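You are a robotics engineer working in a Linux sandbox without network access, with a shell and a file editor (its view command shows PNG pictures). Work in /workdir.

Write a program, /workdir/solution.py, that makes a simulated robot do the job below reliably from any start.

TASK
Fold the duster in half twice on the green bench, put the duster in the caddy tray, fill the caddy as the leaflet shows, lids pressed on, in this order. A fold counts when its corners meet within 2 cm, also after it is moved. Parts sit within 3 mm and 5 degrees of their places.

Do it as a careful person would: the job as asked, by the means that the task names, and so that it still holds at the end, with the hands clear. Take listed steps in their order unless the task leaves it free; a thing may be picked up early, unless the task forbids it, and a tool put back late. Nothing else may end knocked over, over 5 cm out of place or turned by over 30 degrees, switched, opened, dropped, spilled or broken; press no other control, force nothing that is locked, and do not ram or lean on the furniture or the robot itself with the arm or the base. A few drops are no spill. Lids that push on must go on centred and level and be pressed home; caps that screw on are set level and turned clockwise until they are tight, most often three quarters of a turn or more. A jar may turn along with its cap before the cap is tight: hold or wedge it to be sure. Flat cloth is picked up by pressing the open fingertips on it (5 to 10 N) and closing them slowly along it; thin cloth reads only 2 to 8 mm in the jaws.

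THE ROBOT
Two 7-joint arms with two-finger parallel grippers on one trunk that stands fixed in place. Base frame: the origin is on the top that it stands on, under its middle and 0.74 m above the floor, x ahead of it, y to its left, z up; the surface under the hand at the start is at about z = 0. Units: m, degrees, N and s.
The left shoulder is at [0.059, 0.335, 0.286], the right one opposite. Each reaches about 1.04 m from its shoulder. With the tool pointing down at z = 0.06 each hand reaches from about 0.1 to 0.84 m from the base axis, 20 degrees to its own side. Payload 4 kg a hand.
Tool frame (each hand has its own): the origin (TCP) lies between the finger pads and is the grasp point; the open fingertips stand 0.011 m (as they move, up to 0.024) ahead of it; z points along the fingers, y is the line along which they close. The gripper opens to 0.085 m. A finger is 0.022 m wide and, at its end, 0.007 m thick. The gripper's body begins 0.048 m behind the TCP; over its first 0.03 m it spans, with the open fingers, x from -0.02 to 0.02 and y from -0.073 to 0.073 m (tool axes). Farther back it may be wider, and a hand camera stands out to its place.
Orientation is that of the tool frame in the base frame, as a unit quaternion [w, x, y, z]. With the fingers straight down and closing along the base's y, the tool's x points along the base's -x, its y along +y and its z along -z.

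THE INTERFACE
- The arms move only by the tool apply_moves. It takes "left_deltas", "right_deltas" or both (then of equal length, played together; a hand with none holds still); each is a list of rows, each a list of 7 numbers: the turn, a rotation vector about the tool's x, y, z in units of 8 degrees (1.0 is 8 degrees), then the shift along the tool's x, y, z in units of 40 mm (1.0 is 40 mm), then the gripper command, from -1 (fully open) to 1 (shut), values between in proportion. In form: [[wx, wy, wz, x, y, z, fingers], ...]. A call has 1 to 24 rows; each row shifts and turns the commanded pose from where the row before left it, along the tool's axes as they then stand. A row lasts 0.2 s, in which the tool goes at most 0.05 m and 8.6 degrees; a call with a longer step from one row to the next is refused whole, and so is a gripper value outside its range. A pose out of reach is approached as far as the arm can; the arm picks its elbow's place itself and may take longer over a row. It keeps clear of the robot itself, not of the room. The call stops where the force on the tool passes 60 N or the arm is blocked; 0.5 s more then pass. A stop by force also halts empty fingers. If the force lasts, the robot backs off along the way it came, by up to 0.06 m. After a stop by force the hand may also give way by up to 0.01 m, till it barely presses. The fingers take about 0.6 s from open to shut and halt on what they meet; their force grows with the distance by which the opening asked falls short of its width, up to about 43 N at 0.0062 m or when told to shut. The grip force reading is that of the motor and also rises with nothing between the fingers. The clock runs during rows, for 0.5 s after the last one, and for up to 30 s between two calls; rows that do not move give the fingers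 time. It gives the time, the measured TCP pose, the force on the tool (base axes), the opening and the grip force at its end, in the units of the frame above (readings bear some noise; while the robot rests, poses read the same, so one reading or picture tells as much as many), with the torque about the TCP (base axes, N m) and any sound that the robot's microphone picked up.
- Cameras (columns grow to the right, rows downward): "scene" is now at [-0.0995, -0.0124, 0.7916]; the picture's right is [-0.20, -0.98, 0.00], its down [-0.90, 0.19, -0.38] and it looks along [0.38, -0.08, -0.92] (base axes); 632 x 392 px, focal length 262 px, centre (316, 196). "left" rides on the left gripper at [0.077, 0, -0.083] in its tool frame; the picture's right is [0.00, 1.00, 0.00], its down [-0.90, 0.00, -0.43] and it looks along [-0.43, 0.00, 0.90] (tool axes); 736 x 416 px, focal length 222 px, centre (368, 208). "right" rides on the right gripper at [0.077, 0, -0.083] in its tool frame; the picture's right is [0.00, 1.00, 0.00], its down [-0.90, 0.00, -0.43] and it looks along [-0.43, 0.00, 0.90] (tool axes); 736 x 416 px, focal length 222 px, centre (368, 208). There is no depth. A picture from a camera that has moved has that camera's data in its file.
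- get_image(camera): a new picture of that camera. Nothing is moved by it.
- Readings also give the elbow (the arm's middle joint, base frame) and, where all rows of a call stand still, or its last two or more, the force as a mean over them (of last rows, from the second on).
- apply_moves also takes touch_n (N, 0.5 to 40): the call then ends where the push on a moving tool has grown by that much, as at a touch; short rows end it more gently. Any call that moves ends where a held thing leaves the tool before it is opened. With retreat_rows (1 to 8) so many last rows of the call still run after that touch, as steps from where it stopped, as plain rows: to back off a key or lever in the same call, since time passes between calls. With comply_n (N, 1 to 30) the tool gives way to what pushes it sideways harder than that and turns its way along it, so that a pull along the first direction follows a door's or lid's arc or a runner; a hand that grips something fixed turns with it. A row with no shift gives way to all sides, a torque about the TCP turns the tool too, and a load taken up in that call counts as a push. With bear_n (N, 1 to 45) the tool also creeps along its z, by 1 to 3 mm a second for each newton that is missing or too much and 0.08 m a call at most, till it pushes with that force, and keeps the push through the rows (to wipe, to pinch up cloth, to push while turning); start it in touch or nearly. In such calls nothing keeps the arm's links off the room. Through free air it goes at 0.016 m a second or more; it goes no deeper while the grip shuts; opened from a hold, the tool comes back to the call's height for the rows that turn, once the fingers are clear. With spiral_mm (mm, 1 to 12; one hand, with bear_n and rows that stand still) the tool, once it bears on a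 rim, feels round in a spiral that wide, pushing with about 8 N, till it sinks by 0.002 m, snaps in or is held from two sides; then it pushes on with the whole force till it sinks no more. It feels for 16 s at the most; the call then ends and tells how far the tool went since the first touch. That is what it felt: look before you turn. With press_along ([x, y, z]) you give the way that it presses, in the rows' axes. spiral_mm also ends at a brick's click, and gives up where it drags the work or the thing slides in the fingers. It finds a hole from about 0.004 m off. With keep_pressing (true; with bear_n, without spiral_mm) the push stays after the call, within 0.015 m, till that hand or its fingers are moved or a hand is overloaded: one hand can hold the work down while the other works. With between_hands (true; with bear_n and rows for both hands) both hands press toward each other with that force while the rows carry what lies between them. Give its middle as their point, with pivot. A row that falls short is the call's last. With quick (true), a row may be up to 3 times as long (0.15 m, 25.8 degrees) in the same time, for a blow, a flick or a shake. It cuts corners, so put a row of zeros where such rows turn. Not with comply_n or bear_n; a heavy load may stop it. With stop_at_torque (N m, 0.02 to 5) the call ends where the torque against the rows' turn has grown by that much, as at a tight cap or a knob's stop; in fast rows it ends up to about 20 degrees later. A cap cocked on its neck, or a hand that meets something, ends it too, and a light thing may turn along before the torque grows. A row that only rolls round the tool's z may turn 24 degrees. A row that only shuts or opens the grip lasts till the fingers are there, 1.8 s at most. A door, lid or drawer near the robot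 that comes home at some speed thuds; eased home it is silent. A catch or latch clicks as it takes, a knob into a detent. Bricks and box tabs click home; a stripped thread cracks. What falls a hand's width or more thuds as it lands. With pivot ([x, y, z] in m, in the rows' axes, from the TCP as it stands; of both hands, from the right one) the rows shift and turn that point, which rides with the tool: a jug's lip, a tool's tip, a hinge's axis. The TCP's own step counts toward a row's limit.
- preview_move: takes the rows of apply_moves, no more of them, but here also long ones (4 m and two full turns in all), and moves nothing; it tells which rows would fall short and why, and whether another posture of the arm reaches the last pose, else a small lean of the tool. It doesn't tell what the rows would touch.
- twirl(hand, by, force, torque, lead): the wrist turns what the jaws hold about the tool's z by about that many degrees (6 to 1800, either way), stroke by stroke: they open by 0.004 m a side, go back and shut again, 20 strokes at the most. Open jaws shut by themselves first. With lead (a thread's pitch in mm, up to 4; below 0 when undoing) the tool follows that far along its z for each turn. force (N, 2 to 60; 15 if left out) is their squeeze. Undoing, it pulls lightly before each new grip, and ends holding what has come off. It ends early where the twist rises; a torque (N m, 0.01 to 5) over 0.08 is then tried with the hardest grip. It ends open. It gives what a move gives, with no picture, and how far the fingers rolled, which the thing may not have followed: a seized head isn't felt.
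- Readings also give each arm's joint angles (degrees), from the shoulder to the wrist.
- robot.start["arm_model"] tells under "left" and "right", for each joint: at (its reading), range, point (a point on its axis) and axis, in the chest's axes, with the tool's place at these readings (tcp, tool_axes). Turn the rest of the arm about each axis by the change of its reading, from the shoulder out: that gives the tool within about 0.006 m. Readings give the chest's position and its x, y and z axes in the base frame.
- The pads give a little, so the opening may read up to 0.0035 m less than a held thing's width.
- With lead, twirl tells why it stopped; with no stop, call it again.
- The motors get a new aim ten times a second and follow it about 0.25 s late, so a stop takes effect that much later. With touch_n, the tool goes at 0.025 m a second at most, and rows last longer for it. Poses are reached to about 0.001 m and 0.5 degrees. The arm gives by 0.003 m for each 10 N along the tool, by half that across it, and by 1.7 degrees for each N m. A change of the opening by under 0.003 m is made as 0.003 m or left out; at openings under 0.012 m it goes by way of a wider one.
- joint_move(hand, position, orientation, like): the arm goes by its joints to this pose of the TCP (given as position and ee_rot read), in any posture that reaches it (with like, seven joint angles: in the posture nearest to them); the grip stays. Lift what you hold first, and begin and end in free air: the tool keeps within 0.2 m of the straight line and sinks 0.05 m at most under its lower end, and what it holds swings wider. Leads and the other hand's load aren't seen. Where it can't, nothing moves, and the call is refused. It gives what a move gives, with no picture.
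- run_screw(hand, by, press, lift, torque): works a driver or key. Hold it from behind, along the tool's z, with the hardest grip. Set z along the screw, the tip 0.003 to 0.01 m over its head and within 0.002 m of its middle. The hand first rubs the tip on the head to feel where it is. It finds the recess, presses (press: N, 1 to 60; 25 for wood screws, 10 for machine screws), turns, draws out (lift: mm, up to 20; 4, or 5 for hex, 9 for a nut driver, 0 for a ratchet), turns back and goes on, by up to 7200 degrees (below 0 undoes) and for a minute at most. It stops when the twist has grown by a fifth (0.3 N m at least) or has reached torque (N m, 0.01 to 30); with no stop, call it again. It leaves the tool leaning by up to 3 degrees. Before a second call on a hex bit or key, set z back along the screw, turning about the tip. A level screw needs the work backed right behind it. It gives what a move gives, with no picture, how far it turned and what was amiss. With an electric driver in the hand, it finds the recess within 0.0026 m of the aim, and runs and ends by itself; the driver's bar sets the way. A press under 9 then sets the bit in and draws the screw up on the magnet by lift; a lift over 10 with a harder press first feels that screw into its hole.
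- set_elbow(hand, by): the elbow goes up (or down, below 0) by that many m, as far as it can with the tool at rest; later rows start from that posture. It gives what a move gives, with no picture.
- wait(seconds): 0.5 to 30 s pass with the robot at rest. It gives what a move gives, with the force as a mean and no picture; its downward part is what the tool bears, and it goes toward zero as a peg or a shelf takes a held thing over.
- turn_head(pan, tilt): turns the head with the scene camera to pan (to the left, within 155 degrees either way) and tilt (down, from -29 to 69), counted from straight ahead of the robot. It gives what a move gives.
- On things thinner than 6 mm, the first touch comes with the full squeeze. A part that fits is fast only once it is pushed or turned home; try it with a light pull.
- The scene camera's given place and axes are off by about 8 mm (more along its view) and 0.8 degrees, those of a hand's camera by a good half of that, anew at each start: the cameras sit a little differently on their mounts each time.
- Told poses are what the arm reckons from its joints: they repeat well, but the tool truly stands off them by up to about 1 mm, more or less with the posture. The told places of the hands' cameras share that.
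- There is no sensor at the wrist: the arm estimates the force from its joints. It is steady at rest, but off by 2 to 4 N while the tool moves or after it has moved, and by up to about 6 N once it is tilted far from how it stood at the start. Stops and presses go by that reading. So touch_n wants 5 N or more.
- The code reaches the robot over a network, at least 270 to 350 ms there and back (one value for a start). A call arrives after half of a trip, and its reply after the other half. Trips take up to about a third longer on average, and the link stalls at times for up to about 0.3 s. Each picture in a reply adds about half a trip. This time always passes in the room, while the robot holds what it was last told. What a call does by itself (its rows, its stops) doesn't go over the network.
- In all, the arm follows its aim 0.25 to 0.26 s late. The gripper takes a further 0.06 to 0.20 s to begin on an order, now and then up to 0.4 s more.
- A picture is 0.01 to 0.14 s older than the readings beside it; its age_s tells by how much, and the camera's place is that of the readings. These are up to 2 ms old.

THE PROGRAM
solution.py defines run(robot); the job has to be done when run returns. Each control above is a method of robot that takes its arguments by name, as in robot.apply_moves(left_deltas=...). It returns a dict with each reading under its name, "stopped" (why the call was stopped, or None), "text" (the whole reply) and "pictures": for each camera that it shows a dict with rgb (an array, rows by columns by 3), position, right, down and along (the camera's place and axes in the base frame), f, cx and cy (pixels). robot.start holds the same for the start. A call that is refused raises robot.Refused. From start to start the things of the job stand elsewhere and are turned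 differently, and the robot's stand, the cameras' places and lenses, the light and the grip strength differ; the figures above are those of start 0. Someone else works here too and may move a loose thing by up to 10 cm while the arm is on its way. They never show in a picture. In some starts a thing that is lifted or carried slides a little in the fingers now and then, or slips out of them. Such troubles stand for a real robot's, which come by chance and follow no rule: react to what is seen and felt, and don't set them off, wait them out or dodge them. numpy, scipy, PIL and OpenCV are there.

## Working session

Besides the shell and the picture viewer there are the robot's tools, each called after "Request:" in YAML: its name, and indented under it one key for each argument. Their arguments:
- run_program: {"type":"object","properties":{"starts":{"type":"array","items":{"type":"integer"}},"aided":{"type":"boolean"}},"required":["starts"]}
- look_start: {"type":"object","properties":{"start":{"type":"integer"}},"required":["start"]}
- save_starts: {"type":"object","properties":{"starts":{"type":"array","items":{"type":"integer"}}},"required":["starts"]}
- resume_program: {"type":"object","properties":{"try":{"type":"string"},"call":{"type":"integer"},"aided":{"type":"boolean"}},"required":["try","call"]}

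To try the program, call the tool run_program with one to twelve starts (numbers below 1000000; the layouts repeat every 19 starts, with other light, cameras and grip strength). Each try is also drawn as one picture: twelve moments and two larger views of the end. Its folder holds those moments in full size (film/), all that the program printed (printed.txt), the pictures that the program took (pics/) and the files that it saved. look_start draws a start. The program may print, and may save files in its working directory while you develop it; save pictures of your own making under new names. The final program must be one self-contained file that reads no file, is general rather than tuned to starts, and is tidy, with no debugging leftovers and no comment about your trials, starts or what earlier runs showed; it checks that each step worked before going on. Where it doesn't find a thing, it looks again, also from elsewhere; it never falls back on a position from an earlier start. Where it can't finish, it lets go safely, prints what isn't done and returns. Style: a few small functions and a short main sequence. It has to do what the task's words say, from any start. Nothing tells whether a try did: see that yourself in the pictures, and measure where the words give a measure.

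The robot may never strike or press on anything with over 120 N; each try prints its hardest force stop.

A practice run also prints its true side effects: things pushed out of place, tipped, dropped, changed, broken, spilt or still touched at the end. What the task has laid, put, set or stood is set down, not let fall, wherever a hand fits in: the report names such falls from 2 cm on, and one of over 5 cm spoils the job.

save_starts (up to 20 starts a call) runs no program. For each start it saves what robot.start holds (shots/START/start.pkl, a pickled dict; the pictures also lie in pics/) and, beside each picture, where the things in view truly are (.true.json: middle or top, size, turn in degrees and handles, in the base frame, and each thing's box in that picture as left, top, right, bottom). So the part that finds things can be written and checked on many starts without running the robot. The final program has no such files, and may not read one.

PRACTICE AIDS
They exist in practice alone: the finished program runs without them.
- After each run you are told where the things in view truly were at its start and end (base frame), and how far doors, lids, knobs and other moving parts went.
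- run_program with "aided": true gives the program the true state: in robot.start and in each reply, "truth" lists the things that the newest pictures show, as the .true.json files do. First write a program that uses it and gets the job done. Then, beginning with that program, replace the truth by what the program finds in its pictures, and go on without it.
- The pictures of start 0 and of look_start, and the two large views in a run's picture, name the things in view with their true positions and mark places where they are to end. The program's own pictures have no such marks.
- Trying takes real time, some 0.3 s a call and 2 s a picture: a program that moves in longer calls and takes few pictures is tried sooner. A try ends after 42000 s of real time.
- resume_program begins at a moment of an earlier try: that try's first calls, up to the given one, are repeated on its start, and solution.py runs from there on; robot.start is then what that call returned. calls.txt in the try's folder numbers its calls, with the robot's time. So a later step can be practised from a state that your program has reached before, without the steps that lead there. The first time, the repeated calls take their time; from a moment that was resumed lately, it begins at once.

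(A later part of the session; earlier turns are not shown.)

```bash
mkdir -p /workdir/src && cd /workdir && cat > src/10_geom.py <<'E'
import itertools
from dataclasses import dataclass, field, replace

import cv2
import numpy as np
from scipy import ndimage, optimize
from scipy.spatial.transform import Rotation, Slerp

X, Y, Z = np.eye(3)
HANDS = ("left", "right")


class Trouble(Exception):
    """A step did not work out."""


# ---------------------------------------------------------------- geometry

def norm(v):
    return np.linalg.norm(v, axis=-1)


def unit(v):
    v = np.asarray(v, float)
    return v / np.maximum(norm(v), 1e-12)[..., None]


def turn(axis, degrees):
    return Rotation.from_rotvec(unit(axis) * np.radians(degrees)).as_matrix()


def pose(position, rotation=np.eye(3)):
    frame = np.eye(4)
    frame[:3, :3], frame[:3, 3] = rotation, position
    return frame


def shifted(frame, by):
    return pose(frame[:3, 3] + by, frame[:3, :3])


def apply(frame, points):
    return np.asarray(points) @ np.swapaxes(frame[..., :3, :3], -1, -2) + (
        frame[..., None, :3, 3] if frame.ndim > 2 else frame[:3, 3])


def angle_between(a, b):
    return np.degrees(np.arccos(np.clip(np.sum(unit(a) * unit(b), -1), -1, 1)))


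def heading(degrees):
    return turn(Z, degrees) @ X


def bearing(v):
    return np.degrees(np.arctan2(v[1], v[0]))


def downward(yaw=0.0, lean=0.0):
    """Tool axes with the fingers down. The camera looks towards `yaw`; `lean` tips the fingers that way too."""
    return turn(Z, yaw) @ turn(Y, -lean) @ np.diag([-1.0, 1.0, -1.0])


def spaced(frames, speed, spin, ease=True):
    """Cut a path of poses per hand into rows of 0.2 s that all hands play together."""
    legs = [np.maximum(norm(np.diff(f[:, :3, 3], axis=0)) / speed, np.degrees(Rotation.from_matrix(
        np.swapaxes(f[:-1, :3, :3], 1, 2) @ f[1:, :3, :3]).magnitude()) / spin) for f in frames]
    times = np.r_[0, np.cumsum(np.max(legs, axis=0) + 1e-5)]
    count = int(np.ceil(times[-1] / 0.2 * (4 / 3 if ease else 1)))
    middle = np.arange(count) + 0.5
    pace = np.minimum(1, np.minimum(middle, count - middle) * 4 / count) if ease else np.ones(count)
    when = np.minimum(np.r_[0, np.cumsum(pace)] / pace.sum() * times[-1], times[-1])
    paths = []
    for f in frames:
        path = np.tile(np.eye(4), (count + 1, 1, 1))
        path[:, :3, :3] = Slerp(times, Rotation.from_matrix(f[:, :3, :3]))(when).as_matrix()
        path[:, :3, 3] = np.transpose([np.interp(when, times, f[:, k, 3]) for k in range(3)])
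        paths.append(path)
    return paths


E
cat > src/20_arm.py <<'E'
# ---------------------------------------------------------------- the arms and the room

FULL_OPEN = 0.085


def fingertip(opening):
    """How far the fingertips stand ahead of the TCP."""
    return float(np.interp(opening, [0, 0.02, 0.04, 0.06, 0.075, 0.085], [0.0245, 0.0242, 0.0227, 0.0195, 0.0153, 0.011]))


def hand_balls(opening):
    """The gripper and its camera as balls (x, y, z, radius) in the tool frame."""
    half, tip = opening / 2, fingertip(opening)
    finger = [(x, half + 0.004 + 0.12 * back, tip - 0.004 - back, 0.004 + 0.12 * back)
              for back in (0, 0.008, 0.017, 0.027) for x in (-0.007 + 0.12 * back, 0.007 - 0.12 * back)]
    finger += [(0, half + 0.014, tip - 0.045, 0.015), (0, 0.034 + half / 2, tip - 0.07, 0.017),
               (0, 0.05, -0.078, 0.02), (0.05, 0.028, -0.16, 0.032), (0.085, 0.01, -0.09, 0.027)]
    finger = np.array(finger)
    return np.vstack([finger, finger * [1, -1, 1, 1], [(0, 0, -0.085, 0.039), (0, 0, -0.125, 0.042)]])


class Arm:
    """Kinematics of one arm; every method takes whole batches of joint angles."""

    def __init__(self, model, chest):
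        self.zero = np.radians(model["at"])
        self.low, self.high = np.radians(model["range"]).T
        self.points, self.axes = np.add(model["point"], chest), unit(model["axis"])
        self.tool = pose(np.add(model["tcp"], chest), Rotation.from_matrix(np.transpose(model["tool_axes"])).as_matrix())
        self.twists = np.zeros((7, 4, 4))
        self.twists[:, :3, :3] = np.cross(np.eye(3), self.axes[:, None])
        self.twists[:, :3, 3] = np.cross(self.points, self.axes)

    def forward(self, q):
        angle = (q - self.zero)[..., None, None]
        links = np.eye(4) + np.sin(angle) * self.twists + (1 - np.cos(angle)) * (self.twists @ self.twists)
        for i in range(1, 7):
            links[:, i] = links[:, i - 1] @ links[:, i]
        points = (links[..., :3, :3] @ self.points[..., None])[..., 0] + links[..., :3, 3]
        return links[:, 6] @ self.tool, points, (links[..., :3, :3] @ self.axes[..., None])[..., 0]

    def solve(self, goal, q, rounds):
        """Move the joints as little as possible towards the goal, as the arm itself does."""
        for _ in range(rounds):
            tool, points, axes = self.forward(q)
            twist = Rotation.from_matrix(goal[:3, :3] @ np.swapaxes(tool[:, :3, :3], 1, 2)).as_rotvec()
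            error = np.c_[goal[:3, 3] - tool[:, :3, 3], 0.3 * twist]
            if norm(error).max() < 3e-4:
                break
            effect = np.concatenate([np.cross(axes, tool[:, None, :3, 3] - points), 0.3 * axes], axis=2)
            step = (effect @ np.linalg.solve(np.swapaxes(effect, 1, 2) @ effect + 1e-4 * np.eye(6), error[..., None]))[..., 0]
            q = np.clip(q + step / np.maximum(1, np.abs(step).max(1, keepdims=True) / 0.4), self.low, self.high)
        return q, norm(error) < 1e-3

    def postures(self, goal):
        """A spread of elbow-up postures that reach the goal."""
        seeds = np.random.default_rng(0).uniform([-90, 10, -60, 60, -120, -20, -170], [90, 60, 60, 120, 120, 90, 170], (60, 7))
        q, reached = self.solve(goal, np.radians(seeds), 30)
        return q[reached & (self.forward(q)[1][:, 3, 2] > 0.33)]

    def slack(self, q):
        """Degrees left to the nearest joint stop or to the stretched elbow."""
        left = np.degrees(np.minimum(q - self.low, self.high - q))
        return (left - [8, 5, 8, 3, 8, 5, 8]).min(axis=-1).clip(max=np.degrees(q[..., 3]) - 18)

    def balls(self, q, hand):
        """The moving links and the hand as balls: centres per posture, and radii."""
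        tool, points, _ = self.forward(q)
        share = np.linspace(0, 1, 7)[:, None]
        links = [points[:, a, None] * (1 - share) + points[:, b, None] * share for a, b in ((1, 3), (3, 5), (5, 6))]
        radii = np.r_[np.full(7, 0.062), np.linspace(0.066, 0.052, 7), np.linspace(0.056, 0.046, 7), hand[:, 3]]
        return np.concatenate(links + [apply(tool, hand[:, :3])], axis=1), radii


def box_distance(points, low, high):
    outside = np.maximum(np.subtract(low, points), points - np.asarray(high))
    return norm(np.maximum(outside, 0)) + np.minimum(outside.max(axis=-1), 0)


def room_distance(points, caddy):
    """Distance from the furniture, which stands in a fixed way round the caddy."""
    p = points - [*caddy[:2], 0]
    boxes = [((0.025, -0.6, 0.648), (0.4, 0.49, 2)),                # wall shelves
             ((0.08, 0.42, 0.60), (0.4, 0.47, 2)), ((0.08, -0.44, 0.60), (0.4, -0.39, 2)),    # their brackets
             ((-0.21, -0.283, -1), (0.11, 0.187, 0.012)),           # board
             ((-0.098, -0.18, -1), (0.098, 0.0, 0.028)),            # caddy deck
             ((-0.098, -0.022, -1), (0.098, -0.016, 0.04)), ((-0.098, 0.174, -1), (0.098, 0.18, 0.04)),    # tray walls
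             ((-0.098, -0.022, -1), (-0.092, 0.18, 0.04)), ((0.092, -0.022, -1), (0.098, 0.18, 0.04)),
             ((0.14, 0.77, -1), (0.4, 1.3, 0.27)), ((-0.2, 0.66, -1), (0.07, 0.75, 0.02))]    # the next table's things
    leaflet = np.maximum(box_distance(p, (0.115, -0.33, -1), (0.4, 0.27, 0.27)), (p - [0.115, 0, 0]) @ unit([-0.265, 0, 0.145]))
    walls = np.minimum(np.minimum(0.37 - p[..., 0], p[..., 1] + 0.578), p[..., 2])
    post = box_distance(points, (-0.2, -0.045, -1), (0.05, 0.045, 1))
    return np.min([box_distance(p, *box) for box in boxes] + [leaflet, walls, post], axis=0)


def ball_gap(centres, radii, others, other_radii):
    """Smallest gap between two sets of balls, per posture."""
    square = (centres ** 2).sum(-1)[..., None] + (others ** 2).sum(-1)[..., None, :] - 2 * centres @ np.swapaxes(others, -1, -2)
    return (np.sqrt(np.maximum(square, 0)) - radii[:, None] - other_radii).min(axis=(-1, -2))


E
cat > src/30_rig.py <<'E'
class Rig:
    """The robot with what it knows of its surroundings: it plans, moves and looks."""

    def __init__(self, robot):
        self.robot, self.state = robot, robot.start
        self.arms = {h: Arm(robot.start["arm_model"][h], robot.start["chest position"]) for h in HANDS}
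        self.opening = dict.fromkeys(HANDS, FULL_OPEN)      # the opening last asked for
        self.load = dict.fromkeys(HANDS, np.zeros((0, 4)))  # balls round what each hand carries
        self.mount = dict.fromkeys(HANDS, np.eye(4))        # correction of each hand camera's told place
        self.caddy = np.eye(4)
        self.clutter = np.zeros((0, 4))                     # balls round the loose things

    def tool(self, hand):
        w, x, y, z = self.state[hand + "_ee_rot"]
        return pose(self.state[hand + "_position"], Rotation.from_quat([x, y, z, w]).as_matrix())

    def joints(self, hand):
        return np.radians(self.state[hand + "_joint angles"])

    def width(self, hand):
        return self.state[hand + "_grip_width"]

    def force(self, hand):
        return np.array(self.state[hand + "_wrist_force"])

    # planning

    def body(self, hand, q, opening=None):
        opening = max(self.opening[hand], self.width(hand)) if opening is None else opening
        return self.arms[hand].balls(q, np.vstack([hand_balls(opening), self.load[hand]]))

    def clearance(self, hand, q, opening=None):
        """Smallest gap to the room, the loose things and the robot itself, per posture."""
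        centres, radii = self.body(hand, q, opening)
        other = HANDS[hand == "left"]
        others, other_radii = self.body(other, self.joints(other)[None])
        columns = np.array([self.arms[h].points[1] - Z * z for h in HANDS for z in np.arange(0, 0.29, 0.04)])
        gaps = [(room_distance(centres, self.caddy[:3, 3]) - radii).min(axis=1),
                ball_gap(centres, radii, others, other_radii + 0.01),
                ball_gap(centres[:, 11:], radii[11:], columns, np.full(len(columns), 0.056)),
                ball_gap(centres[:, 21:], radii[21:], centres[:, :7], radii[:7] - 0.005)]
        if len(self.clutter):
            gaps.append(ball_gap(centres, radii, self.clutter[:, :3], self.clutter[:, 3]))
        return np.min(gaps, axis=0)

    def follow(self, hand, q, frames, gap, opening=None):
        """Trace straight moves from each posture; gives the end postures and the joint slack (below 0: no good)."""
        arm, slack = self.arms[hand], np.full(len(q), 90.0)
        q = q.copy()
        for frame in spaced([np.array(frames)], 0.15, 50, ease=False)[0][1:]:
            live = slack >= 0
            if not live.any():
                break
            moved, reached = arm.solve(frame, q[live], 6)
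            fine = reached & (np.abs(moved - q[live]).max(axis=1) < 0.45) & (self.clearance(hand, moved, opening) > gap)
            slack[live] = np.where(fine, np.minimum(slack[live], arm.slack(moved)), -1)
            q[live] = moved
        return q, slack

    def postures_for(self, hand, frames, opening=None):
        """The postures at the first pose from which the arm can go on through the others, best first."""
        q = self.arms[hand].postures(frames[0])
        q = q[(self.arms[hand].slack(q) > 0) & (self.clearance(hand, q, opening) > 0.002)] if len(q) else q
        if len(q) == 0:
            return q
        slack = np.minimum(self.arms[hand].slack(q), self.follow(hand, q, [frames[0], *frames], -0.002, opening)[1])
        merit = np.minimum(slack, 20) + 40 * self.arms[hand].forward(q)[1][:, 3, 2] - 3 * np.abs(q - self.joints(hand)).max(axis=1)
        return q[[i for i in np.argsort(-merit) if slack[i] > 0]]

    def straight_route(self, hand, frames):
        """Straight moves that bring the hand to the first pose in a posture fit for the others, if there are any."""
        here, q = self.tool(hand), self.joints(hand)[None]
        gap = min(0.012, self.clearance(hand, q)[0] - 0.002)
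        top = max(here[2, 3], frames[0][2, 3], 0.17)
        raised = [shifted(f, Z * (top - f[2, 3])) for f in (here, frames[0])]
        for route in ([frames[0]], [*raised, frames[0]]):
            end, slack = self.follow(hand, q, [here, *route], gap)
            if slack[0] > 0 and self.follow(hand, end, [frames[0], *frames], -0.002)[1][0] > 2:
                return route
        return None

    def swing_route(self, hand, goals):
        """Postures, joined by clear joint moves, that end in one of the goal postures."""
        arm, q, rng = self.arms[hand], self.joints(hand), np.random.default_rng(1)
        gaps = [self.clearance(hand, p[None])[0] for p in (q, goals[0])]

        def clear(a, b):
            path = np.linspace(a, b, 3 + int(np.abs(b - a).max() / 0.06))
            away = np.minimum(np.abs(path - q).max(axis=1), np.abs(path[:, None] - goals).max(axis=2).min(axis=1))
            return (self.clearance(hand, path) > np.minimum(0.025, min(gaps) - 0.004 + 0.1 * away)).all()

        for goal in goals[:8]:
            if clear(q, goal):
                return [goal]
        for attempt in range(400):
            goal = goals[attempt % min(4, len(goals))]
            raised = (q + goal) / 2 + np.radians([0, -15, 0, -10, 0, 0, 0])
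            vias = [np.clip(raised + side * (goal - q) + rng.normal(0, 0.15 + attempt / 500, 7), arm.low + 0.2, arm.high - 0.2)
                    for side in ([0] if attempt < 100 else [-0.4, 0.4])]
            if all(clear(a, b) for a, b in zip([q, *vias], [*vias, goal])):
                return [*vias, goal]
        return None

    # moving

    def command(self, hand):
        return 1 - 2 * self.opening[hand] / FULL_OPEN

    def play(self, rows, **options):
        """Run rows, and make sure that nothing but a touch that was asked for cut them short."""
        for first in range(0, len(next(iter(rows.values()))), 24):
            self.state = self.robot.apply_moves(
                **{h + "_deltas": np.asarray(r, float)[first:first + 24].tolist() for h, r in rows.items()}, **options)
            stop = self.state["stopped"] or next((f"{k}: {v}" for k, v in self.state.items() if "out of reach" in k), None)
            if stop and "touch_n" in options and "as much as was asked" in stop:
                return True
            if stop:
                raise Trouble(stop)
        return False

    def glide(self, paths, speed=0.15, spin=30, **options):
        """Move hands together along straight legs, starting and ending gently. Tells whether a touch ended it."""
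        frames = spaced([np.array([self.tool(h), *p]) for h, p in paths.items()], speed, spin, ease="touch_n" not in options)
        rows = {}
        for hand, path in zip(paths, frames):
            steps = np.linalg.inv(path[:-1]) @ path[1:]
            rows[hand] = np.c_[Rotation.from_matrix(steps[:, :3, :3]).as_rotvec(degrees=True) / 8, steps[:, :3, 3] / 0.04,
                               np.full(len(steps), self.command(hand))]
        return self.play(rows, **options)

    def jaws(self, openings, rows=1, **options):
        """Bring the fingers to these openings, spread over so many rows."""
        moves = {}
        for hand, opening in openings.items():
            before = 1 - 2 * min(self.width(hand), FULL_OPEN) / FULL_OPEN
            self.opening[hand] = opening
            moves[hand] = np.c_[np.zeros((rows, 6)), np.linspace(before, self.command(hand), rows + 1)[1:].clip(-1, 1)]
        self.play(moves, **options)

    def swing(self, hand, goal):
        """Go to a posture by the joints, in pieces short enough to stay near the straight line."""
        q = self.joints(hand)
        tools = self.arms[hand].forward(np.linspace(q, goal, 15))[0]
        line = np.linspace(tools[0, :3, 3], tools[-1, :3, 3], 15)
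        if norm(tools[:, :3, 3] - line).max() > 0.14 or tools[:, 2, 3].min() < line[:, 2].min() - 0.035:
            self.swing(hand, (q + goal) / 2)
            return self.swing(hand, goal)
        x, y, z, w = Rotation.from_matrix(tools[-1, :3, :3]).as_quat().tolist()
        try:
            self.state = self.robot.joint_move(hand=hand, position=tools[-1, :3, 3].tolist(), orientation=[w, x, y, z],
                                               like=np.degrees(goal).tolist())
        except self.robot.Refused as refusal:
            raise Trouble(f"joint move refused: {refusal}") from None
        if self.state["stopped"]:
            raise Trouble(self.state["stopped"])

    def travel(self, hand, *frames, speed=0.2):
        """Go through free air to the first pose, in a posture from which straight moves lead through the others."""
        route = self.straight_route(hand, frames)
        if route:
            self.glide({hand: route}, speed, 40)
            return
        goals = self.postures_for(hand, frames)
        route = self.swing_route(hand, goals) if len(goals) else None
        if route is None:
            raise Trouble(f"the {hand} arm has no clear way to {frames[0][:3, 3].round(2)}")
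        for q in route:
            self.swing(hand, q)
        self.settle(hand, frames[0], 0.002)

    def settle(self, hand, frame, within=0.0005):
        """Take out what is left of the error after a move."""
        for _ in range(3):
            error = np.linalg.inv(self.tool(hand)) @ frame
            if norm(error[:3, 3]) < within and Rotation.from_matrix(error[:3, :3]).magnitude() < 12 * within:
                return
            self.glide({hand: [frame]}, 0.05, 15)


E
cat > dev/devlib.py <<'E'
import pickle, time, sys
_T0=time.time()
_LOG=open('log.txt','w') if __name__!='__main__' else sys.stdout
def log(*a):
    print(f'[{time.time()-_T0:5.0f}]',*[np.round(x,4).tolist() if isinstance(x,(np.ndarray,np.floating,float)) else x for x in a],file=_LOG,flush=True)
class Spy:
    def __init__(s,robot):
        s._r=robot; s.start=robot.start; s.Refused=robot.Refused; s.n=0; s.truth=robot.start.get('truth'); s.f=open('calls.pkl','wb'); s.t=0
        pickle.dump(('start',{},{k:v for k,v in robot.start.items() if k!='pictures'}),s.f)
    def __getattr__(s,n):
        def f(**kw):
            s.n+=1
            r=getattr(s._r,n)(**kw)
            s.t=r.get('time_s',s.t)
            if 'truth' in r and r['pictures']: s.truth=r['truth']
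            d={k:v for k,v in r.items() if k!='pictures'}; d['cams']={c:{k:v for k,v in p.items() if k!='rgb'} for c,p in r['pictures'].items()}
            pickle.dump((n,kw,d),s.f); s.f.flush()
            if r.get('stopped') and 'as much' not in r['stopped']: log('  call',s.n,r['stopped'])
            for k,v in r.items():
                if 'sound' in k or 'heard' in k or 'out of reach' in k: log('  call',s.n,k,v)
            return r
        return f
def true_things(rig,name):
    T=rig.robot.truth; T=T['things'] if isinstance(T,dict) else T
    return [t for t in T if t['name']==name]
def true_duster(rig,cam='scene',tag=''):
    rig.robot.get_image(camera=cam); t=true_things(rig,'duster')
    if t:
        C=np.array(t[0]['own_corners']); log(tag,'call',rig.robot.n,'t',rig.robot.t,'duster',t[0]['own_corners'],t[0]['lies_open'],t[0]['top_z']); return C
def info(rig,h,tag=''):
    L=rig.state; log(tag,h,'call',rig.robot.n,'t',L['time_s'],'p',L[h+'_position'],'F',L[h+'_wrist_force'],'w',L[h+'_grip_width'],'g',L[h+'_gripper_force'],'J',L[h+'_joint angles'])
E
cat > dev/off.py <<'E'
# offline stand-in for the robot: kinematics only
import pickle,glob,sys,numpy as np
sys.path.insert(0,'/workdir/dev')
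def load_src(*extra):
    src=''.join(open(f).read() for f in sorted(glob.glob('/workdir/src/*.py')))+open('/workdir/dev/devlib.py').read()+''.join(open(f).read() for f in extra)
    import types
    m=types.ModuleType('__main__'); ns=m.__dict__; exec(compile(src,'/tmp/all.py','exec'),ns); open('/tmp/all.py','w').write(src); return ns
class Fake:
    class Refused(Exception): pass
    def __init__(s,ns,start):
        s.ns=ns; s.start=pickle.load(open(f'/workdir/shots/{start}/start.pkl','rb')); s.st=dict(s.start); s.t=0; s.n=0
        s.arms={h:ns['Arm'](s.start['arm_model'][h],s.start['chest position']) for h in ('left','right')}
        s.q={h:np.radians(s.start[h+'_joint angles']) for h in s.arms}; s.rig=None; s.verbose=True
    def reply(s):
        st=dict(s.st); st['stopped']=None; s.n+=1
        for h,a in s.arms.items():
            T=a.forward(s.q[h][None])[0][0]; x,y,z,w=s.ns['Rotation'].from_matrix(T[:3,:3]).as_quat()
            st[h+'_position']=T[:3,3].tolist(); st[h+'_ee_rot']=[w,x,y,z]; st[h+'_joint angles']=np.degrees(s.q[h]).round(1).tolist()
        st['time_s']=round(s.t,1); s.st=st; return st
    def apply_moves(s,left_deltas=None,right_deltas=None,**kw):
        R=s.ns['Rotation']; rows={h:r for h,r in (('left',left_deltas),('right',right_deltas)) if r}
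        T={h:s.arms[h].forward(s.q[h][None])[0][0] for h in rows}; n=len(next(iter(rows.values()))); worst={h:[1,99,True] for h in rows}; stop=None
        for i in range(n):
            for h in rows:
                r=np.array(rows[h][i]); assert np.linalg.norm(r[:3])*8<=8.6 and np.linalg.norm(r[3:6])*.04<=.05,r
                T[h]=T[h]@s.ns['pose'](r[3:6]*.04,R.from_rotvec(r[:3]*8,degrees=True).as_matrix())
                q,ok=s.arms[h].solve(T[h],s.q[h][None],12); s.q[h]=q[0]; worst[h][2]&=bool(ok[0]); s.st[h+'_grip_width']=(1-r[6])/2*.085
            s.t+=.2
            if s.rig:
                old=s.rig.state; s.rig.state=s.reply(); s.n-=1
                for h in rows:
                    worst[h][0]=min(worst[h][0],s.rig.clearance(h,s.q[h][None])[0]); worst[h][1]=min(worst[h][1],s.arms[h].slack(s.q[h]))
                s.rig.state=old
            if 'touch_n' in kw and min(t[2,3] for t in T.values())<.026: stop='as much as was asked'; break
        s.t+=.9
        for h,w in worst.items():
            if s.verbose and (w[0]<-.003 or w[1]<0 or not w[2]): print('   !! call',s.n+1,h,'clear',round(w[0],3),'slack',round(w[1],1),'reached',w[2],np.degrees(s.q[h]).round(),T[h][:3,3].round(3))
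        r=s.reply(); r['stopped']=stop; return r
    def joint_move(s,hand,position,orientation,like):
        s.t+=np.abs(np.degrees(s.q[hand])-like).max()/22+.9; s.q[hand]=np.radians(like); return s.reply()
    def wait(s,seconds): s.t+=seconds; return s.reply()
    def turn_head(s,**k): return s.reply()
E
cat > /tmp/t.py <<'E'
import sys; sys.path.insert(0,'/workdir/dev')
from off import *
ns=load_src(); globals().update({k:v for k,v in ns.items() if not k.startswith('__')})
f=Fake(ns,2); rig=Rig(f); f.rig=rig; rig.caddy=pose([.415,-.207,0])
print('limit case',rig.clearance('right',np.radians([[54.3, 34.3, 23.4, 99.9, 14.0, 66.1, 49.5]])))
import time
for s in range(19):
    f=Fake(ns,s); rig=Rig(f); f.rig=rig
    import truth_tab
    c=[t for t in truth_tab.truth(s) if t['name']=='care caddy'][0]['centre']; rig.caddy=pose(c)
    c0=[rig.clearance(h,rig.joints(h)[None])[0].round(3) for h in HANDS]
    t=time.time()
    rig.travel('left',pose([.35,.5,.22],downward(60)))
    rig.travel('right',pose([.43,.27,.12],downward(-90,20)),pose([.43,.27,.03],downward(-90,20))) if 0 else rig.travel('right',pose([.43,.2,.12],downward(90,20)),pose([.43,.2,.03],downward(90,20)))
    print(s,c0,f.n,round(f.t,1),round(time.time()-t,2),f.st['left_joint angles'],f.st['right_joint angles'])
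E
PYTHONPATH=. python3 /tmp/t.py
```

```text
Traceback (most recent call last):
  File "/tmp/t.py", line 3, in <module>
    ns=load_src(); globals().update({k:v for k,v in ns.items() if not k.startswith('__')})
  File "/workdir/dev/off.py", line 7, in load_src
    m=types.ModuleType('__main__'); ns=m.__dict__; exec(compile(src,'/tmp/all.py','exec'),ns); open('/tmp/all.py','w').write(src); return ns
                                                   ~~~~^^^^^^^^^^^^^^^^^^^^^^^^^^^^^^^^^^^^^^
  File "/tmp/all.py", line 4, in <module>
ModuleNotFoundError: No module named 'cv2'
```

```bash
cd /workdir && echo $PYTHONPATH; cp truth_tab.py dev/; rm truth_tab.py; sed -i 's/downward(90,20)/downward(-90,-20)/g' /tmp/t.py; python3 /tmp/t.py
```

```text
limit case [-0.02855427]
   !! call 1 left clear -0.009 slack 19.4 reached True [-43.  11. -15. 113.   3.  57. 147.] [0.35 0.5  0.22]
0 [np.float64(-0.011), np.float64(0.033)] 3 8.9 0.09 [-43.1, 10.7, -14.7, 112.5, 3.2, 57.2, 147.0] [61.7, 46.6, 24.0, 78.4, -41.8, 49.8, 68.6]
   !! call 1 left clear -0.007 slack 17.7 reached True [-35.  10.  -5. 113.   1.  57. 149.] [0.35 0.5  0.22]
1 [np.float64(-0.008), np.float64(0.017)] 3 10.4 0.23 [-34.8, 10.1, -5.0, 112.9, 1.1, 57.2, 149.3] [40.5, 46.6, -15.4, 77.2, -2.5, 41.8, 41.9]
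2 [np.float64(0.006), np.float64(-0.009)] 3 10.6 0.1 [-27.1, 9.7, 4.1, 113.2, -0.8, 57.0, 151.5] [58.6, 45.9, 18.2, 78.2, -36.7, 47.8, 65.4]
   !! call 1 left clear -0.017 slack 17.3 reached True [-34.  10.  -3. 113.   1.  57. 150.] [0.351 0.5   0.22 ]
3 [np.float64(-0.018), np.float64(-0.018)] 3 8.8 0.07 [-33.5, 10.1, -3.5, 112.8, 0.8, 57.2, 149.7] [50.8, 45.2, 3.8, 77.8, -23.0, 44.1, 56.3]
4 [np.float64(0.002), np.float64(-0.007)] 5 18.5 0.4 [-31.7, 10.0, -1.4, 113.1, 0.1, 56.9, 150.4] [34.1, 48.9, -28.1, 76.9, 12.2, 42.4, 31.6]
   !! call 1 left clear -0.023 slack 27.2 reached True [-75.  17. -55. 112.  17.  59. 132.] [0.351 0.5   0.22 ]
5 [np.float64(-0.024), np.float64(-0.004)] 5 18.7 0.41 [-74.6, 17.4, -55.0, 111.7, 16.5, 59.1, 132.3] [34.1, 48.8, -28.1, 76.9, 12.2, 42.4, 31.6]
6 [np.float64(0.04), np.float64(0.021)] 3 13.9 0.29 [3.3, 11.1, 40.1, 114.1, -8.5, 57.7, 160.8] [36.0, 48.0, -24.2, 77.0, 7.6, 42.0, 34.8]
   !! call 1 left clear -0.007 slack 14.9 reached True [-36.  10.  -6. 113.   1.  57. 149.] [0.35 0.5  0.22]
7 [np.float64(-0.009), np.float64(0.039)] 2 7.2 0.05 [-36.1, 10.2, -6.5, 112.8, 1.4, 57.1, 149.1] [44.8, 45.7, -7.3, 77.5, -11.5, 42.3, 48.3]
8 [np.float64(0.011), np.float64(0.006)] 2 8.8 0.07 [-22.4, 9.7, 9.4, 113.2, -1.9, 57.1, 152.7] [27.4, 53.1, -43.0, 76.6, 29.8, 45.5, 19.6]
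9 [np.float64(-0.003), np.float64(0.037)] 3 9.6 0.1 [-36.0, 10.2, -6.3, 112.7, 1.3, 57.1, 149.1] [58.6, 45.9, 18.2, 78.2, -36.7, 47.8, 65.4]
   !! call 3 right clear -0.018 slack 26.2 reached True [ 29.  52. -39.  77.  25.  44.  23.] [0.43 0.2  0.12]
10 [np.float64(-0.026), np.float64(-0.02)] 3 9.3 0.15 [-41.2, 10.4, -12.3, 112.7, 2.6, 57.1, 147.6] [29.1, 51.7, -38.8, 76.7, 24.9, 44.3, 22.9]Traceback (most recent call last):
  File "/tmp/t.py", line 14, in <module>
    rig.travel('right',pose([.43,.27,.12],downward(-90,20)),pose([.43,.27,.03],downward(-90,20))) if 0 else rig.travel('right',pose([.43,.2,.12],downward(-90,-20)),pose([.43,.2,.03],downward(-90,-20)))
                                                                                                            ~~~~~~~~~~^^^^^^^^^^^^^^^^^^^^^^^^^^^^^^^^^^^^^^^^^^^^^^^^^^^^^^^^^^^^^^^^^^^^^^^^^^^^^^^^^^^
  File "/tmp/all.py", line 348, in travel
    raise Trouble(f"the {hand} arm has no clear way to {frames[0][:3, 3].round(2)}")
Trouble: the right arm has no clear way to [0.43 0.2  0.12]
```

```bash
cd /workdir && cat > /tmp/t2.py <<'E'
import sys; sys.path.insert(0,'/workdir/dev')
from off import *
import truth_tab
ns=load_src(); globals().update({k:v for k,v in ns.items() if not k.startswith('__')})
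def mk(s):
    f=Fake(ns,s); rig=Rig(f); f.rig=rig
    c=[t for t in truth_tab.truth(s) if t['name']=='care caddy'][0]['centre']; rig.caddy=pose(c); return f,rig
for s,q in [(0,[50.3, 37.0, 8.1, 53.3, -23.4, 74.2, 49.1]),(1,[17.1, 40.6, -54.1, 61.2, 19.5, 70.9, 29.2]),(16,[43.9, 34.9, -6.2, 56.0, -14.1, 68.6, 46.1])]:
    f,rig=mk(s); c,r=rig.body('right',np.radians([q])); d=room_distance(c,rig.caddy[:3,3])[0]; i=np.argsort(d-r)[:3]; print(s,i,d[i].round(3),r[i],c[0,i[0]].round(3))
for s in range(19):
    f,rig=mk(s)
    o=[]
    for h in HANDS:
        c,r=rig.body(h,rig.joints(h)[None]); d=room_distance(c,rig.caddy[:3,3])[0]; i=np.argmin(d-r); o+=[int(i),d[i].round(3).item(),c[0,i].round(2).tolist()]
    print(s,o)
f,rig=mk(2); c,r=rig.body('right',np.radians([[54.3, 34.3, 23.4, 99.9, 14.0, 66.1, 49.5]])); c2,r2=rig.body('left',rig.joints('left')[None])
D=norm(c[0][:,None]-c2[0][None]); G=D-r[:,None]-r2; i,j=np.unravel_index(G.argmin(),G.shape); print(i,j,D[i,j],r[i],r2[j],c[0,i],c2[0,j])
E
python3 /tmp/t2.py
```

```text
0 [14 13 12] [0.027 0.027 0.039] [0.056      0.052      0.05433333] [0.448 0.084 0.621]
1 [14 10 11] [0.026 0.033 0.03 ] [0.056      0.059      0.05666667] [0.461 0.022 0.622]
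16 [14 13 12] [0.021 0.021 0.041] [0.056      0.052      0.05433333] [0.438 0.074 0.628]
0 [14, 0.045, [0.42, 0.18, 0.61], 14, 0.089, [0.35, -0.14, 0.67]]
1 [11, 0.049, [0.37, 0.19, 0.6], 11, 0.074, [0.38, -0.39, 0.57]]
2 [12, 0.06, [0.42, 0.09, 0.59], 14, 0.047, [0.39, -0.38, 0.66]]
3 [11, 0.038, [0.36, 0.2, 0.62], 14, 0.038, [0.36, -0.28, 0.62]]
4 [12, 0.056, [0.41, 0.12, 0.6], 12, 0.047, [0.43, -0.41, 0.6]]
5 [14, 0.032, [0.45, 0.08, 0.62], 11, 0.052, [0.44, -0.41, 0.6]]
6 [14, 0.096, [0.38, 0.03, 0.58], 12, 0.075, [0.4, -0.42, 0.59]]
7 [14, 0.047, [0.42, 0.2, 0.61], 14, 0.095, [0.35, -0.15, 0.67]]
8 [14, 0.067, [0.37, 0.03, 0.64], 14, 0.062, [0.44, -0.32, 0.59]]
9 [11, 0.054, [0.37, 0.18, 0.6], 14, 0.093, [0.3, -0.23, 0.66]]
10 [12, 0.028, [0.5, 0.3, 0.58], 12, 0.035, [0.43, -0.31, 0.61]]
11 [10, 0.066, [0.34, 0.21, 0.6], 14, 0.066, [0.32, -0.19, 0.67]]
12 [14, 0.034, [0.54, 0.01, 0.61], 14, 0.068, [0.37, -0.4, 0.66]]
13 [14, 0.058, [0.43, 0.15, 0.59], 11, 0.044, [0.41, -0.3, 0.61]]
14 [10, 0.068, [0.42, 0.18, 0.58], 14, 0.044, [0.43, -0.34, 0.61]]
15 [14, 0.072, [0.37, 0.08, 0.64], 14, 0.07, [0.37, -0.27, 0.65]]
16 [14, 0.041, [0.42, 0.18, 0.61], 14, 0.086, [0.35, -0.13, 0.67]]
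17 [10, 0.065, [0.34, 0.21, 0.6], 14, 0.086, [0.3, -0.22, 0.66]]
18 [11, 0.036, [0.46, 0.16, 0.61], 12, 0.046, [0.44, -0.31, 0.6]]
14 45 0.0694457349959154 0.056 0.032 [ 0.41975118 -0.03969107  0.4258032 ] [0.40711797 0.02856725 0.42778167]
```

```bash
cd /workdir && python3 - <<'E'
import re
s=open('src/20_arm.py').read()
s=s.replace("((0.025, -0.6, 0.648), (0.4, 0.49, 2))","((0.028, -0.6, 0.66), (0.4, 0.49, 2))")
s=s.replace("((0.08, 0.42, 0.60), (0.4, 0.47, 2)), ((0.08, -0.44, 0.60), (0.4, -0.39, 2))","((0.12, 0.42, 0.60), (0.4, 0.47, 2)), ((0.12, -0.44, 0.60), (0.4, -0.39, 2))")
s=s.replace("np.full(7, 0.062), np.linspace(0.066, 0.052, 7), np.linspace(0.056, 0.046, 7)","np.full(7, 0.06), np.linspace(0.06, 0.046, 7), np.linspace(0.05, 0.045, 7)")
open('src/20_arm.py','w').write(s)
s=open('src/30_rig.py').read()
s=s.replace('''        q = q.copy()
        for frame in spaced([np.array(frames)], 0.15, 50, ease=False)[0][1:]:
''','''        q, first = q.copy(), self.clearance(hand, q, opening)
        for row, frame in enumerate(spaced([np.array(frames)], 0.15, 50, ease=False)[0][1:]):
''')
s=s.replace('''            fine = reached & (np.abs(moved - q[live]).max(axis=1) < 0.45) & (self.clearance(hand, moved, opening) > gap)
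''','''            clear = self.clearance(hand, moved, opening) > np.minimum(gap, first[live] + 0.003 * (row - 1))
            fine = reached & clear & (np.abs(moved - q[live]).max(axis=1) < 0.45)
''')
s=s.replace('''        gap = min(0.012, self.clearance(hand, q)[0] - 0.002)
''','').replace("[here, *route], gap)","[here, *route], 0.012)")
open('src/30_rig.py','w').write(s)
E
python3 /tmp/t.py 2>&1 | sed 's/np.float64//g'
```

```text
limit case [-0.02255427]
0 [(0.007), (0.042)] 2 7.4 0.06 [-43.1, 10.7, -14.7, 112.5, 3.2, 57.2, 147.0] [45.1, 45.6, -6.7, 77.5, -12.1, 42.4, 48.8]
1 [(0.01), (0.036)] 2 8.0 0.07 [-34.8, 10.1, -5.0, 112.9, 1.1, 57.2, 149.3] [27.0, 53.4, -44.1, 76.5, 31.1, 45.8, 18.8]
2 [(0.024), (0.0)] 3 10.0 0.07 [-27.1, 9.7, 4.1, 113.2, -0.8, 57.0, 151.5] [61.5, 46.5, 23.5, 78.4, -41.4, 49.6, 68.4]
3 [(-0.002), (-0.001)] 3 9.1 0.15 [-33.5, 10.1, -3.5, 112.8, 0.8, 57.2, 149.7] [50.8, 45.2, 3.8, 77.8, -23.0, 44.1, 56.3]
4 [(0.02), (0.011)] 3 13.9 0.3 [-31.7, 10.0, -1.4, 113.1, 0.1, 56.9, 150.4] [36.0, 48.0, -24.2, 77.0, 7.6, 42.0, 34.8]
   !! call 1 left clear -0.005 slack 27.2 reached True [-75.  17. -55. 112.  17.  59. 132.] [0.351 0.5   0.22 ]
5 [(-0.006), (0.014)] 5 18.7 0.41 [-74.6, 17.4, -55.0, 111.7, 16.5, 59.1, 132.3] [34.1, 48.8, -28.1, 76.9, 12.2, 42.4, 31.6]
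6 [(0.057), (0.038)] 3 13.8 0.14 [3.3, 11.1, 40.1, 114.1, -8.5, 57.7, 160.8] [34.1, 48.9, -28.0, 76.9, 12.2, 42.4, 31.6]
7 [(0.009), (0.048)] 2 7.2 0.06 [-36.1, 10.2, -6.5, 112.8, 1.4, 57.1, 149.1] [44.8, 45.7, -7.3, 77.5, -11.5, 42.3, 48.3]
8 [(0.023), (0.024)] 2 8.8 0.07 [-22.4, 9.7, 9.4, 113.2, -1.9, 57.1, 152.7] [27.4, 53.1, -43.0, 76.6, 29.8, 45.5, 19.6]
9 [(0.015), (0.046)] 2 8.0 0.06 [-36.0, 10.2, -6.3, 112.7, 1.3, 57.1, 149.1] [75.6, 54.2, 53.6, 79.0, -65.6, 64.2, 80.9]
   !! call 1 left clear -0.006 slack 24.7 reached True [-78.  19. -61. 112.  19.  60. 129.] [0.349 0.5   0.22 ]
10 [(-0.006), (-0.001)] 2 7.4 0.06 [-78.3, 19.3, -60.7, 111.7, 19.5, 60.1, 129.0] [29.1, 51.7, -38.8, 76.7, 24.9, 44.3, 22.9]
11 [(0.024), (0.019)] 3 9.6 0.1 [-34.2, 10.0, -4.2, 113.0, 0.8, 57.0, 149.6] [58.6, 45.9, 18.2, 78.2, -36.7, 47.8, 65.4]
12 [(-0.004), (0.021)] 6 17.2 0.42 [-41.2, 10.5, -12.4, 112.7, 2.7, 57.1, 147.6] [56.1, 45.5, 13.4, 78.1, -32.3, 46.4, 62.6]
13 [(0.021), (0.005)] 2 7.6 0.06 [-43.7, 10.7, -15.3, 112.6, 3.3, 57.2, 147.0] [33.2, 49.3, -30.0, 76.8, 14.5, 42.6, 30.0]
14 [(0.028), (0.007)] 4 16.0 0.38 [-33.4, 10.1, -3.3, 112.8, 0.7, 57.1, 149.8] [50.8, 45.2, 3.8, 77.8, -23.0, 44.1, 56.3]
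15 [(0.027), (0.023)] 3 9.1 0.08 [-17.4, 9.7, 15.4, 113.5, -3.2, 57.1, 154.3] [51.7, 45.2, 5.4, 77.9, -24.6, 44.4, 57.4]
16 [(0.003), (0.039)] 2 7.4 0.06 [-37.4, 10.1, -7.8, 112.8, 1.7, 57.2, 148.7] [43.4, 45.9, -9.9, 77.4, -8.7, 42.1, 46.3]
17 [(0.023), (0.039)] 2 8.0 0.06 [-37.1, 10.2, -7.7, 112.7, 1.7, 57.2, 148.7] [76.0, 54.5, 54.7, 79.1, -66.4, 64.8, 81.2]
   !! call 1 left clear -0.004 slack 19.7 reached True [-42.  10. -13. 113.   3.  57. 147.] [0.35 0.5  0.22]
18 [(-0.003), (0.01)] 2 8.4 0.07 [-41.9, 10.4, -13.2, 112.7, 2.9, 57.2, 147.3] [28.8, 52.0, -39.6, 76.6, 25.9, 44.5, 22.2]
```

```bash
cd /workdir && python3 dev/mont.py v/a.png 2 1 1 $(for s in 0 1 16; do ls runs/005_start$s/pics/*left.png | sed -n 2,3p; done)
```

```text
(no output)
```

View /workdir/v/a.png

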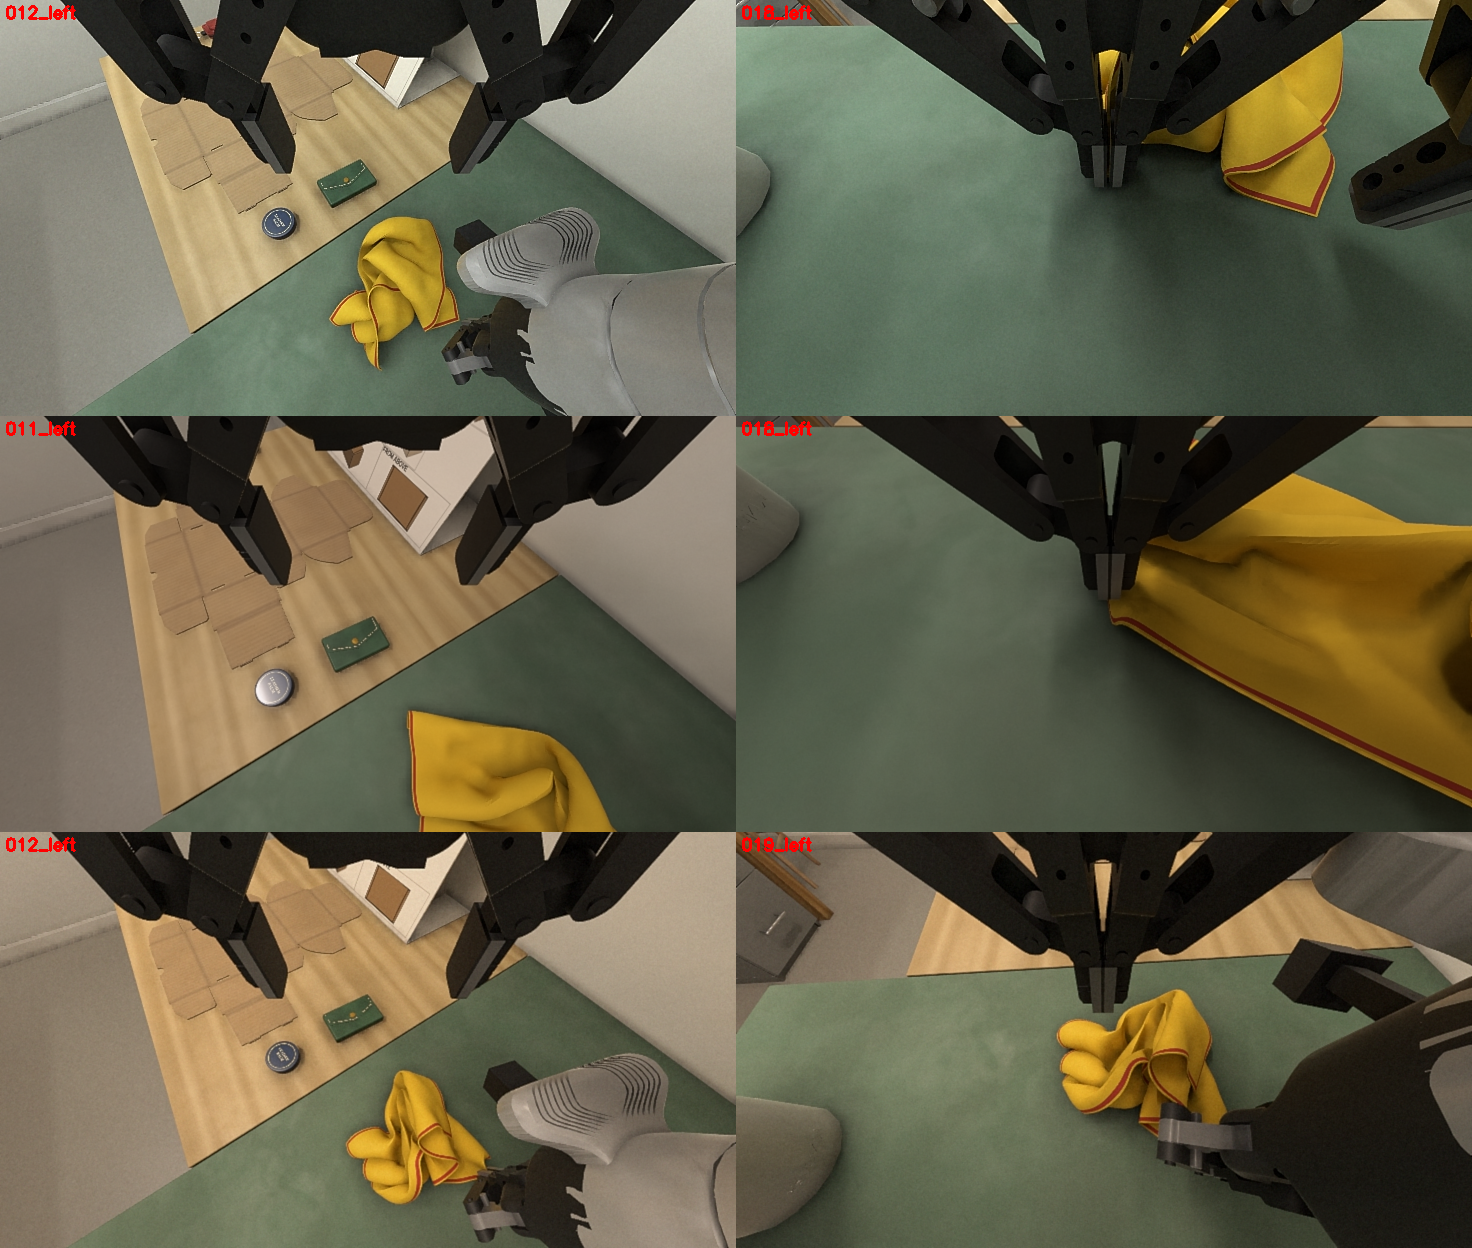

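```bash
cd /workdir && cat > /tmp/t.py <<'E'
import sys; sys.path.insert(0,'/workdir/dev')
import pickle,numpy as np,cv2,truth_tab
from g import proj
def samp(p,X):
    u=proj(p,np.array(X,float)); x,y=int(u[0]),int(u[1]); H,W=p['rgb'].shape[:2]
    if not(3<x<W-3 and 3<y<H-3): return None
    return np.median(p['rgb'][y-1:y+2,x-1:x+2].reshape(-1,3),0).astype(int).tolist()
for s in range(0,19):
    d=pickle.load(open(f'shots/{s}/start.pkl','rb')); T=truth_tab.truth(s)
    c=np.array([t for t in T if t['name']=='care caddy'][0]['centre']); c[2]=0
    du=[t for t in T if t['name']=='duster'][0]['centre']
    for cam in (['scene','left','right'] if s%3==0 else ['left']):
        p=d['pictures'][cam]
        print(s,cam,'cloth',samp(p,np.array(du)+[.02,0,.02]),'bench',samp(p,c+[-.05,.3,0]),'board',samp(p,c+[-.115,.1,.012]),'tray',samp(p,c+[-.02,.08,.018]),'deck',samp(p,c+[-.02,-.1,.028]),'table',samp(p,c+[-.07,.66,0]))
E
python3 /tmp/t.py
```

```text
0 scene cloth [168, 127, 28] bench [86, 97, 78] board [127, 120, 109] tray [143, 105, 58] deck [142, 104, 61] table [174, 143, 99]
0 left cloth [177, 143, 36] bench [81, 96, 81] board [121, 122, 113] tray [139, 110, 65] deck [143, 117, 71] table [164, 142, 101]
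0 right cloth [183, 140, 34] bench [83, 94, 75] board [121, 111, 104] tray [146, 109, 65] deck [153, 118, 71] table [168, 137, 91]
1 left cloth [108, 72, 7] bench [87, 96, 77] board None tray [152, 109, 65] deck [162, 121, 72] table [176, 143, 98]
2 left cloth [186, 146, 37] bench [90, 103, 85] board [153, 149, 140] tray [157, 119, 72] deck [169, 132, 81] table [174, 146, 103]
3 scene cloth [161, 127, 27] bench [77, 93, 74] board [127, 126, 117] tray [141, 108, 62] deck [150, 119, 70] table [152, 130, 88]
3 left cloth [170, 135, 33] bench [85, 99, 82] board None tray [149, 115, 70] deck [158, 126, 75] table [172, 149, 106]
3 right cloth None bench [85, 101, 84] board [142, 140, 133] tray [154, 120, 75] deck [163, 131, 84] table None
4 left cloth [154, 115, 24] bench [102, 116, 94] board [155, 148, 137] tray [170, 128, 76] deck [187, 146, 86] table [199, 168, 113]
5 left cloth [213, 171, 43] bench [116, 137, 115] board [192, 196, 184] tray [195, 159, 99] deck [210, 176, 113] table [225, 200, 148]
6 scene cloth [243, 186, 47] bench [97, 107, 83] board [38, 32, 27] tray [169, 118, 65] deck [184, 134, 75] table [209, 166, 109]
6 left cloth [224, 180, 51] bench [88, 101, 83] board [101, 99, 90] tray [151, 116, 68] deck [163, 130, 77] table [192, 164, 115]
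6 right cloth None bench None board [77, 73, 65] tray [143, 109, 67] deck [161, 128, 80] table None
7 left cloth [205, 161, 40] bench [102, 115, 92] board [177, 171, 156] tray [176, 135, 78] deck [182, 143, 86] table [216, 183, 128]
8 left cloth [180, 142, 36] bench [87, 101, 82] board [153, 149, 136] tray [163, 124, 73] deck [179, 140, 84] table [169, 142, 98]
9 scene cloth [179, 130, 29] bench [95, 103, 78] board [165, 152, 134] tray [165, 118, 64] deck [176, 131, 73] table [185, 147, 94]
9 left cloth [179, 131, 30] bench [87, 91, 71] board None tray [145, 106, 60] deck [151, 113, 65] table [191, 155, 106]
9 right cloth [177, 139, 41] bench [95, 109, 85] board [181, 177, 161] tray [167, 131, 76] deck [182, 148, 89] table None
10 left cloth [148, 102, 18] bench [88, 97, 76] board None tray [156, 113, 63] deck None table None
11 left cloth [224, 173, 43] bench [118, 132, 106] board None tray [209, 161, 96] deck [227, 179, 109] table [227, 189, 129]
12 scene cloth [218, 171, 44] bench [80, 91, 70] board [137, 129, 114] tray [152, 111, 61] deck [166, 127, 74] table [156, 125, 82]
12 left cloth [92, 54, 1] bench [87, 94, 74] board None tray [152, 115, 68] deck [159, 123, 69] table None
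12 right cloth None bench [71, 76, 57] board [130, 118, 102] tray [133, 94, 53] deck [142, 105, 59] table None
13 left cloth [217, 155, 46] bench [85, 86, 67] board [134, 118, 103] tray [157, 106, 59] deck [164, 117, 65] table [167, 126, 81]
14 left cloth [164, 131, 33] bench [98, 116, 98] board None tray [174, 137, 86] deck None table None
15 scene cloth [119, 86, 7] bench [88, 100, 82] board [165, 158, 149] tray [169, 129, 78] deck [156, 118, 69] table [182, 152, 108]
15 left cloth [190, 147, 37] bench [85, 96, 79] board [153, 148, 136] tray [159, 122, 72] deck [161, 126, 77] table [187, 158, 112]
15 right cloth [166, 127, 31] bench [83, 94, 74] board [144, 137, 125] tray [148, 111, 67] deck [157, 122, 73] table None
16 left cloth [178, 126, 34] bench [102, 110, 85] board [158, 146, 127] tray [170, 119, 65] deck [178, 132, 73] table [194, 154, 99]
17 left cloth [159, 128, 32] bench [80, 95, 81] board None tray [142, 113, 71] deck [154, 126, 80] table [160, 141, 102]
18 scene cloth [200, 155, 39] bench [75, 84, 64] board [130, 121, 107] tray [138, 98, 52] deck [138, 100, 54] table [160, 132, 86]
18 left cloth [157, 81, 28] bench [83, 92, 74] board None tray [151, 113, 68] deck [163, 124, 72] table [163, 133, 89]
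18 right cloth None bench [91, 100, 79] board [174, 164, 148] tray [179, 138, 86] deck [187, 148, 95] table None
```

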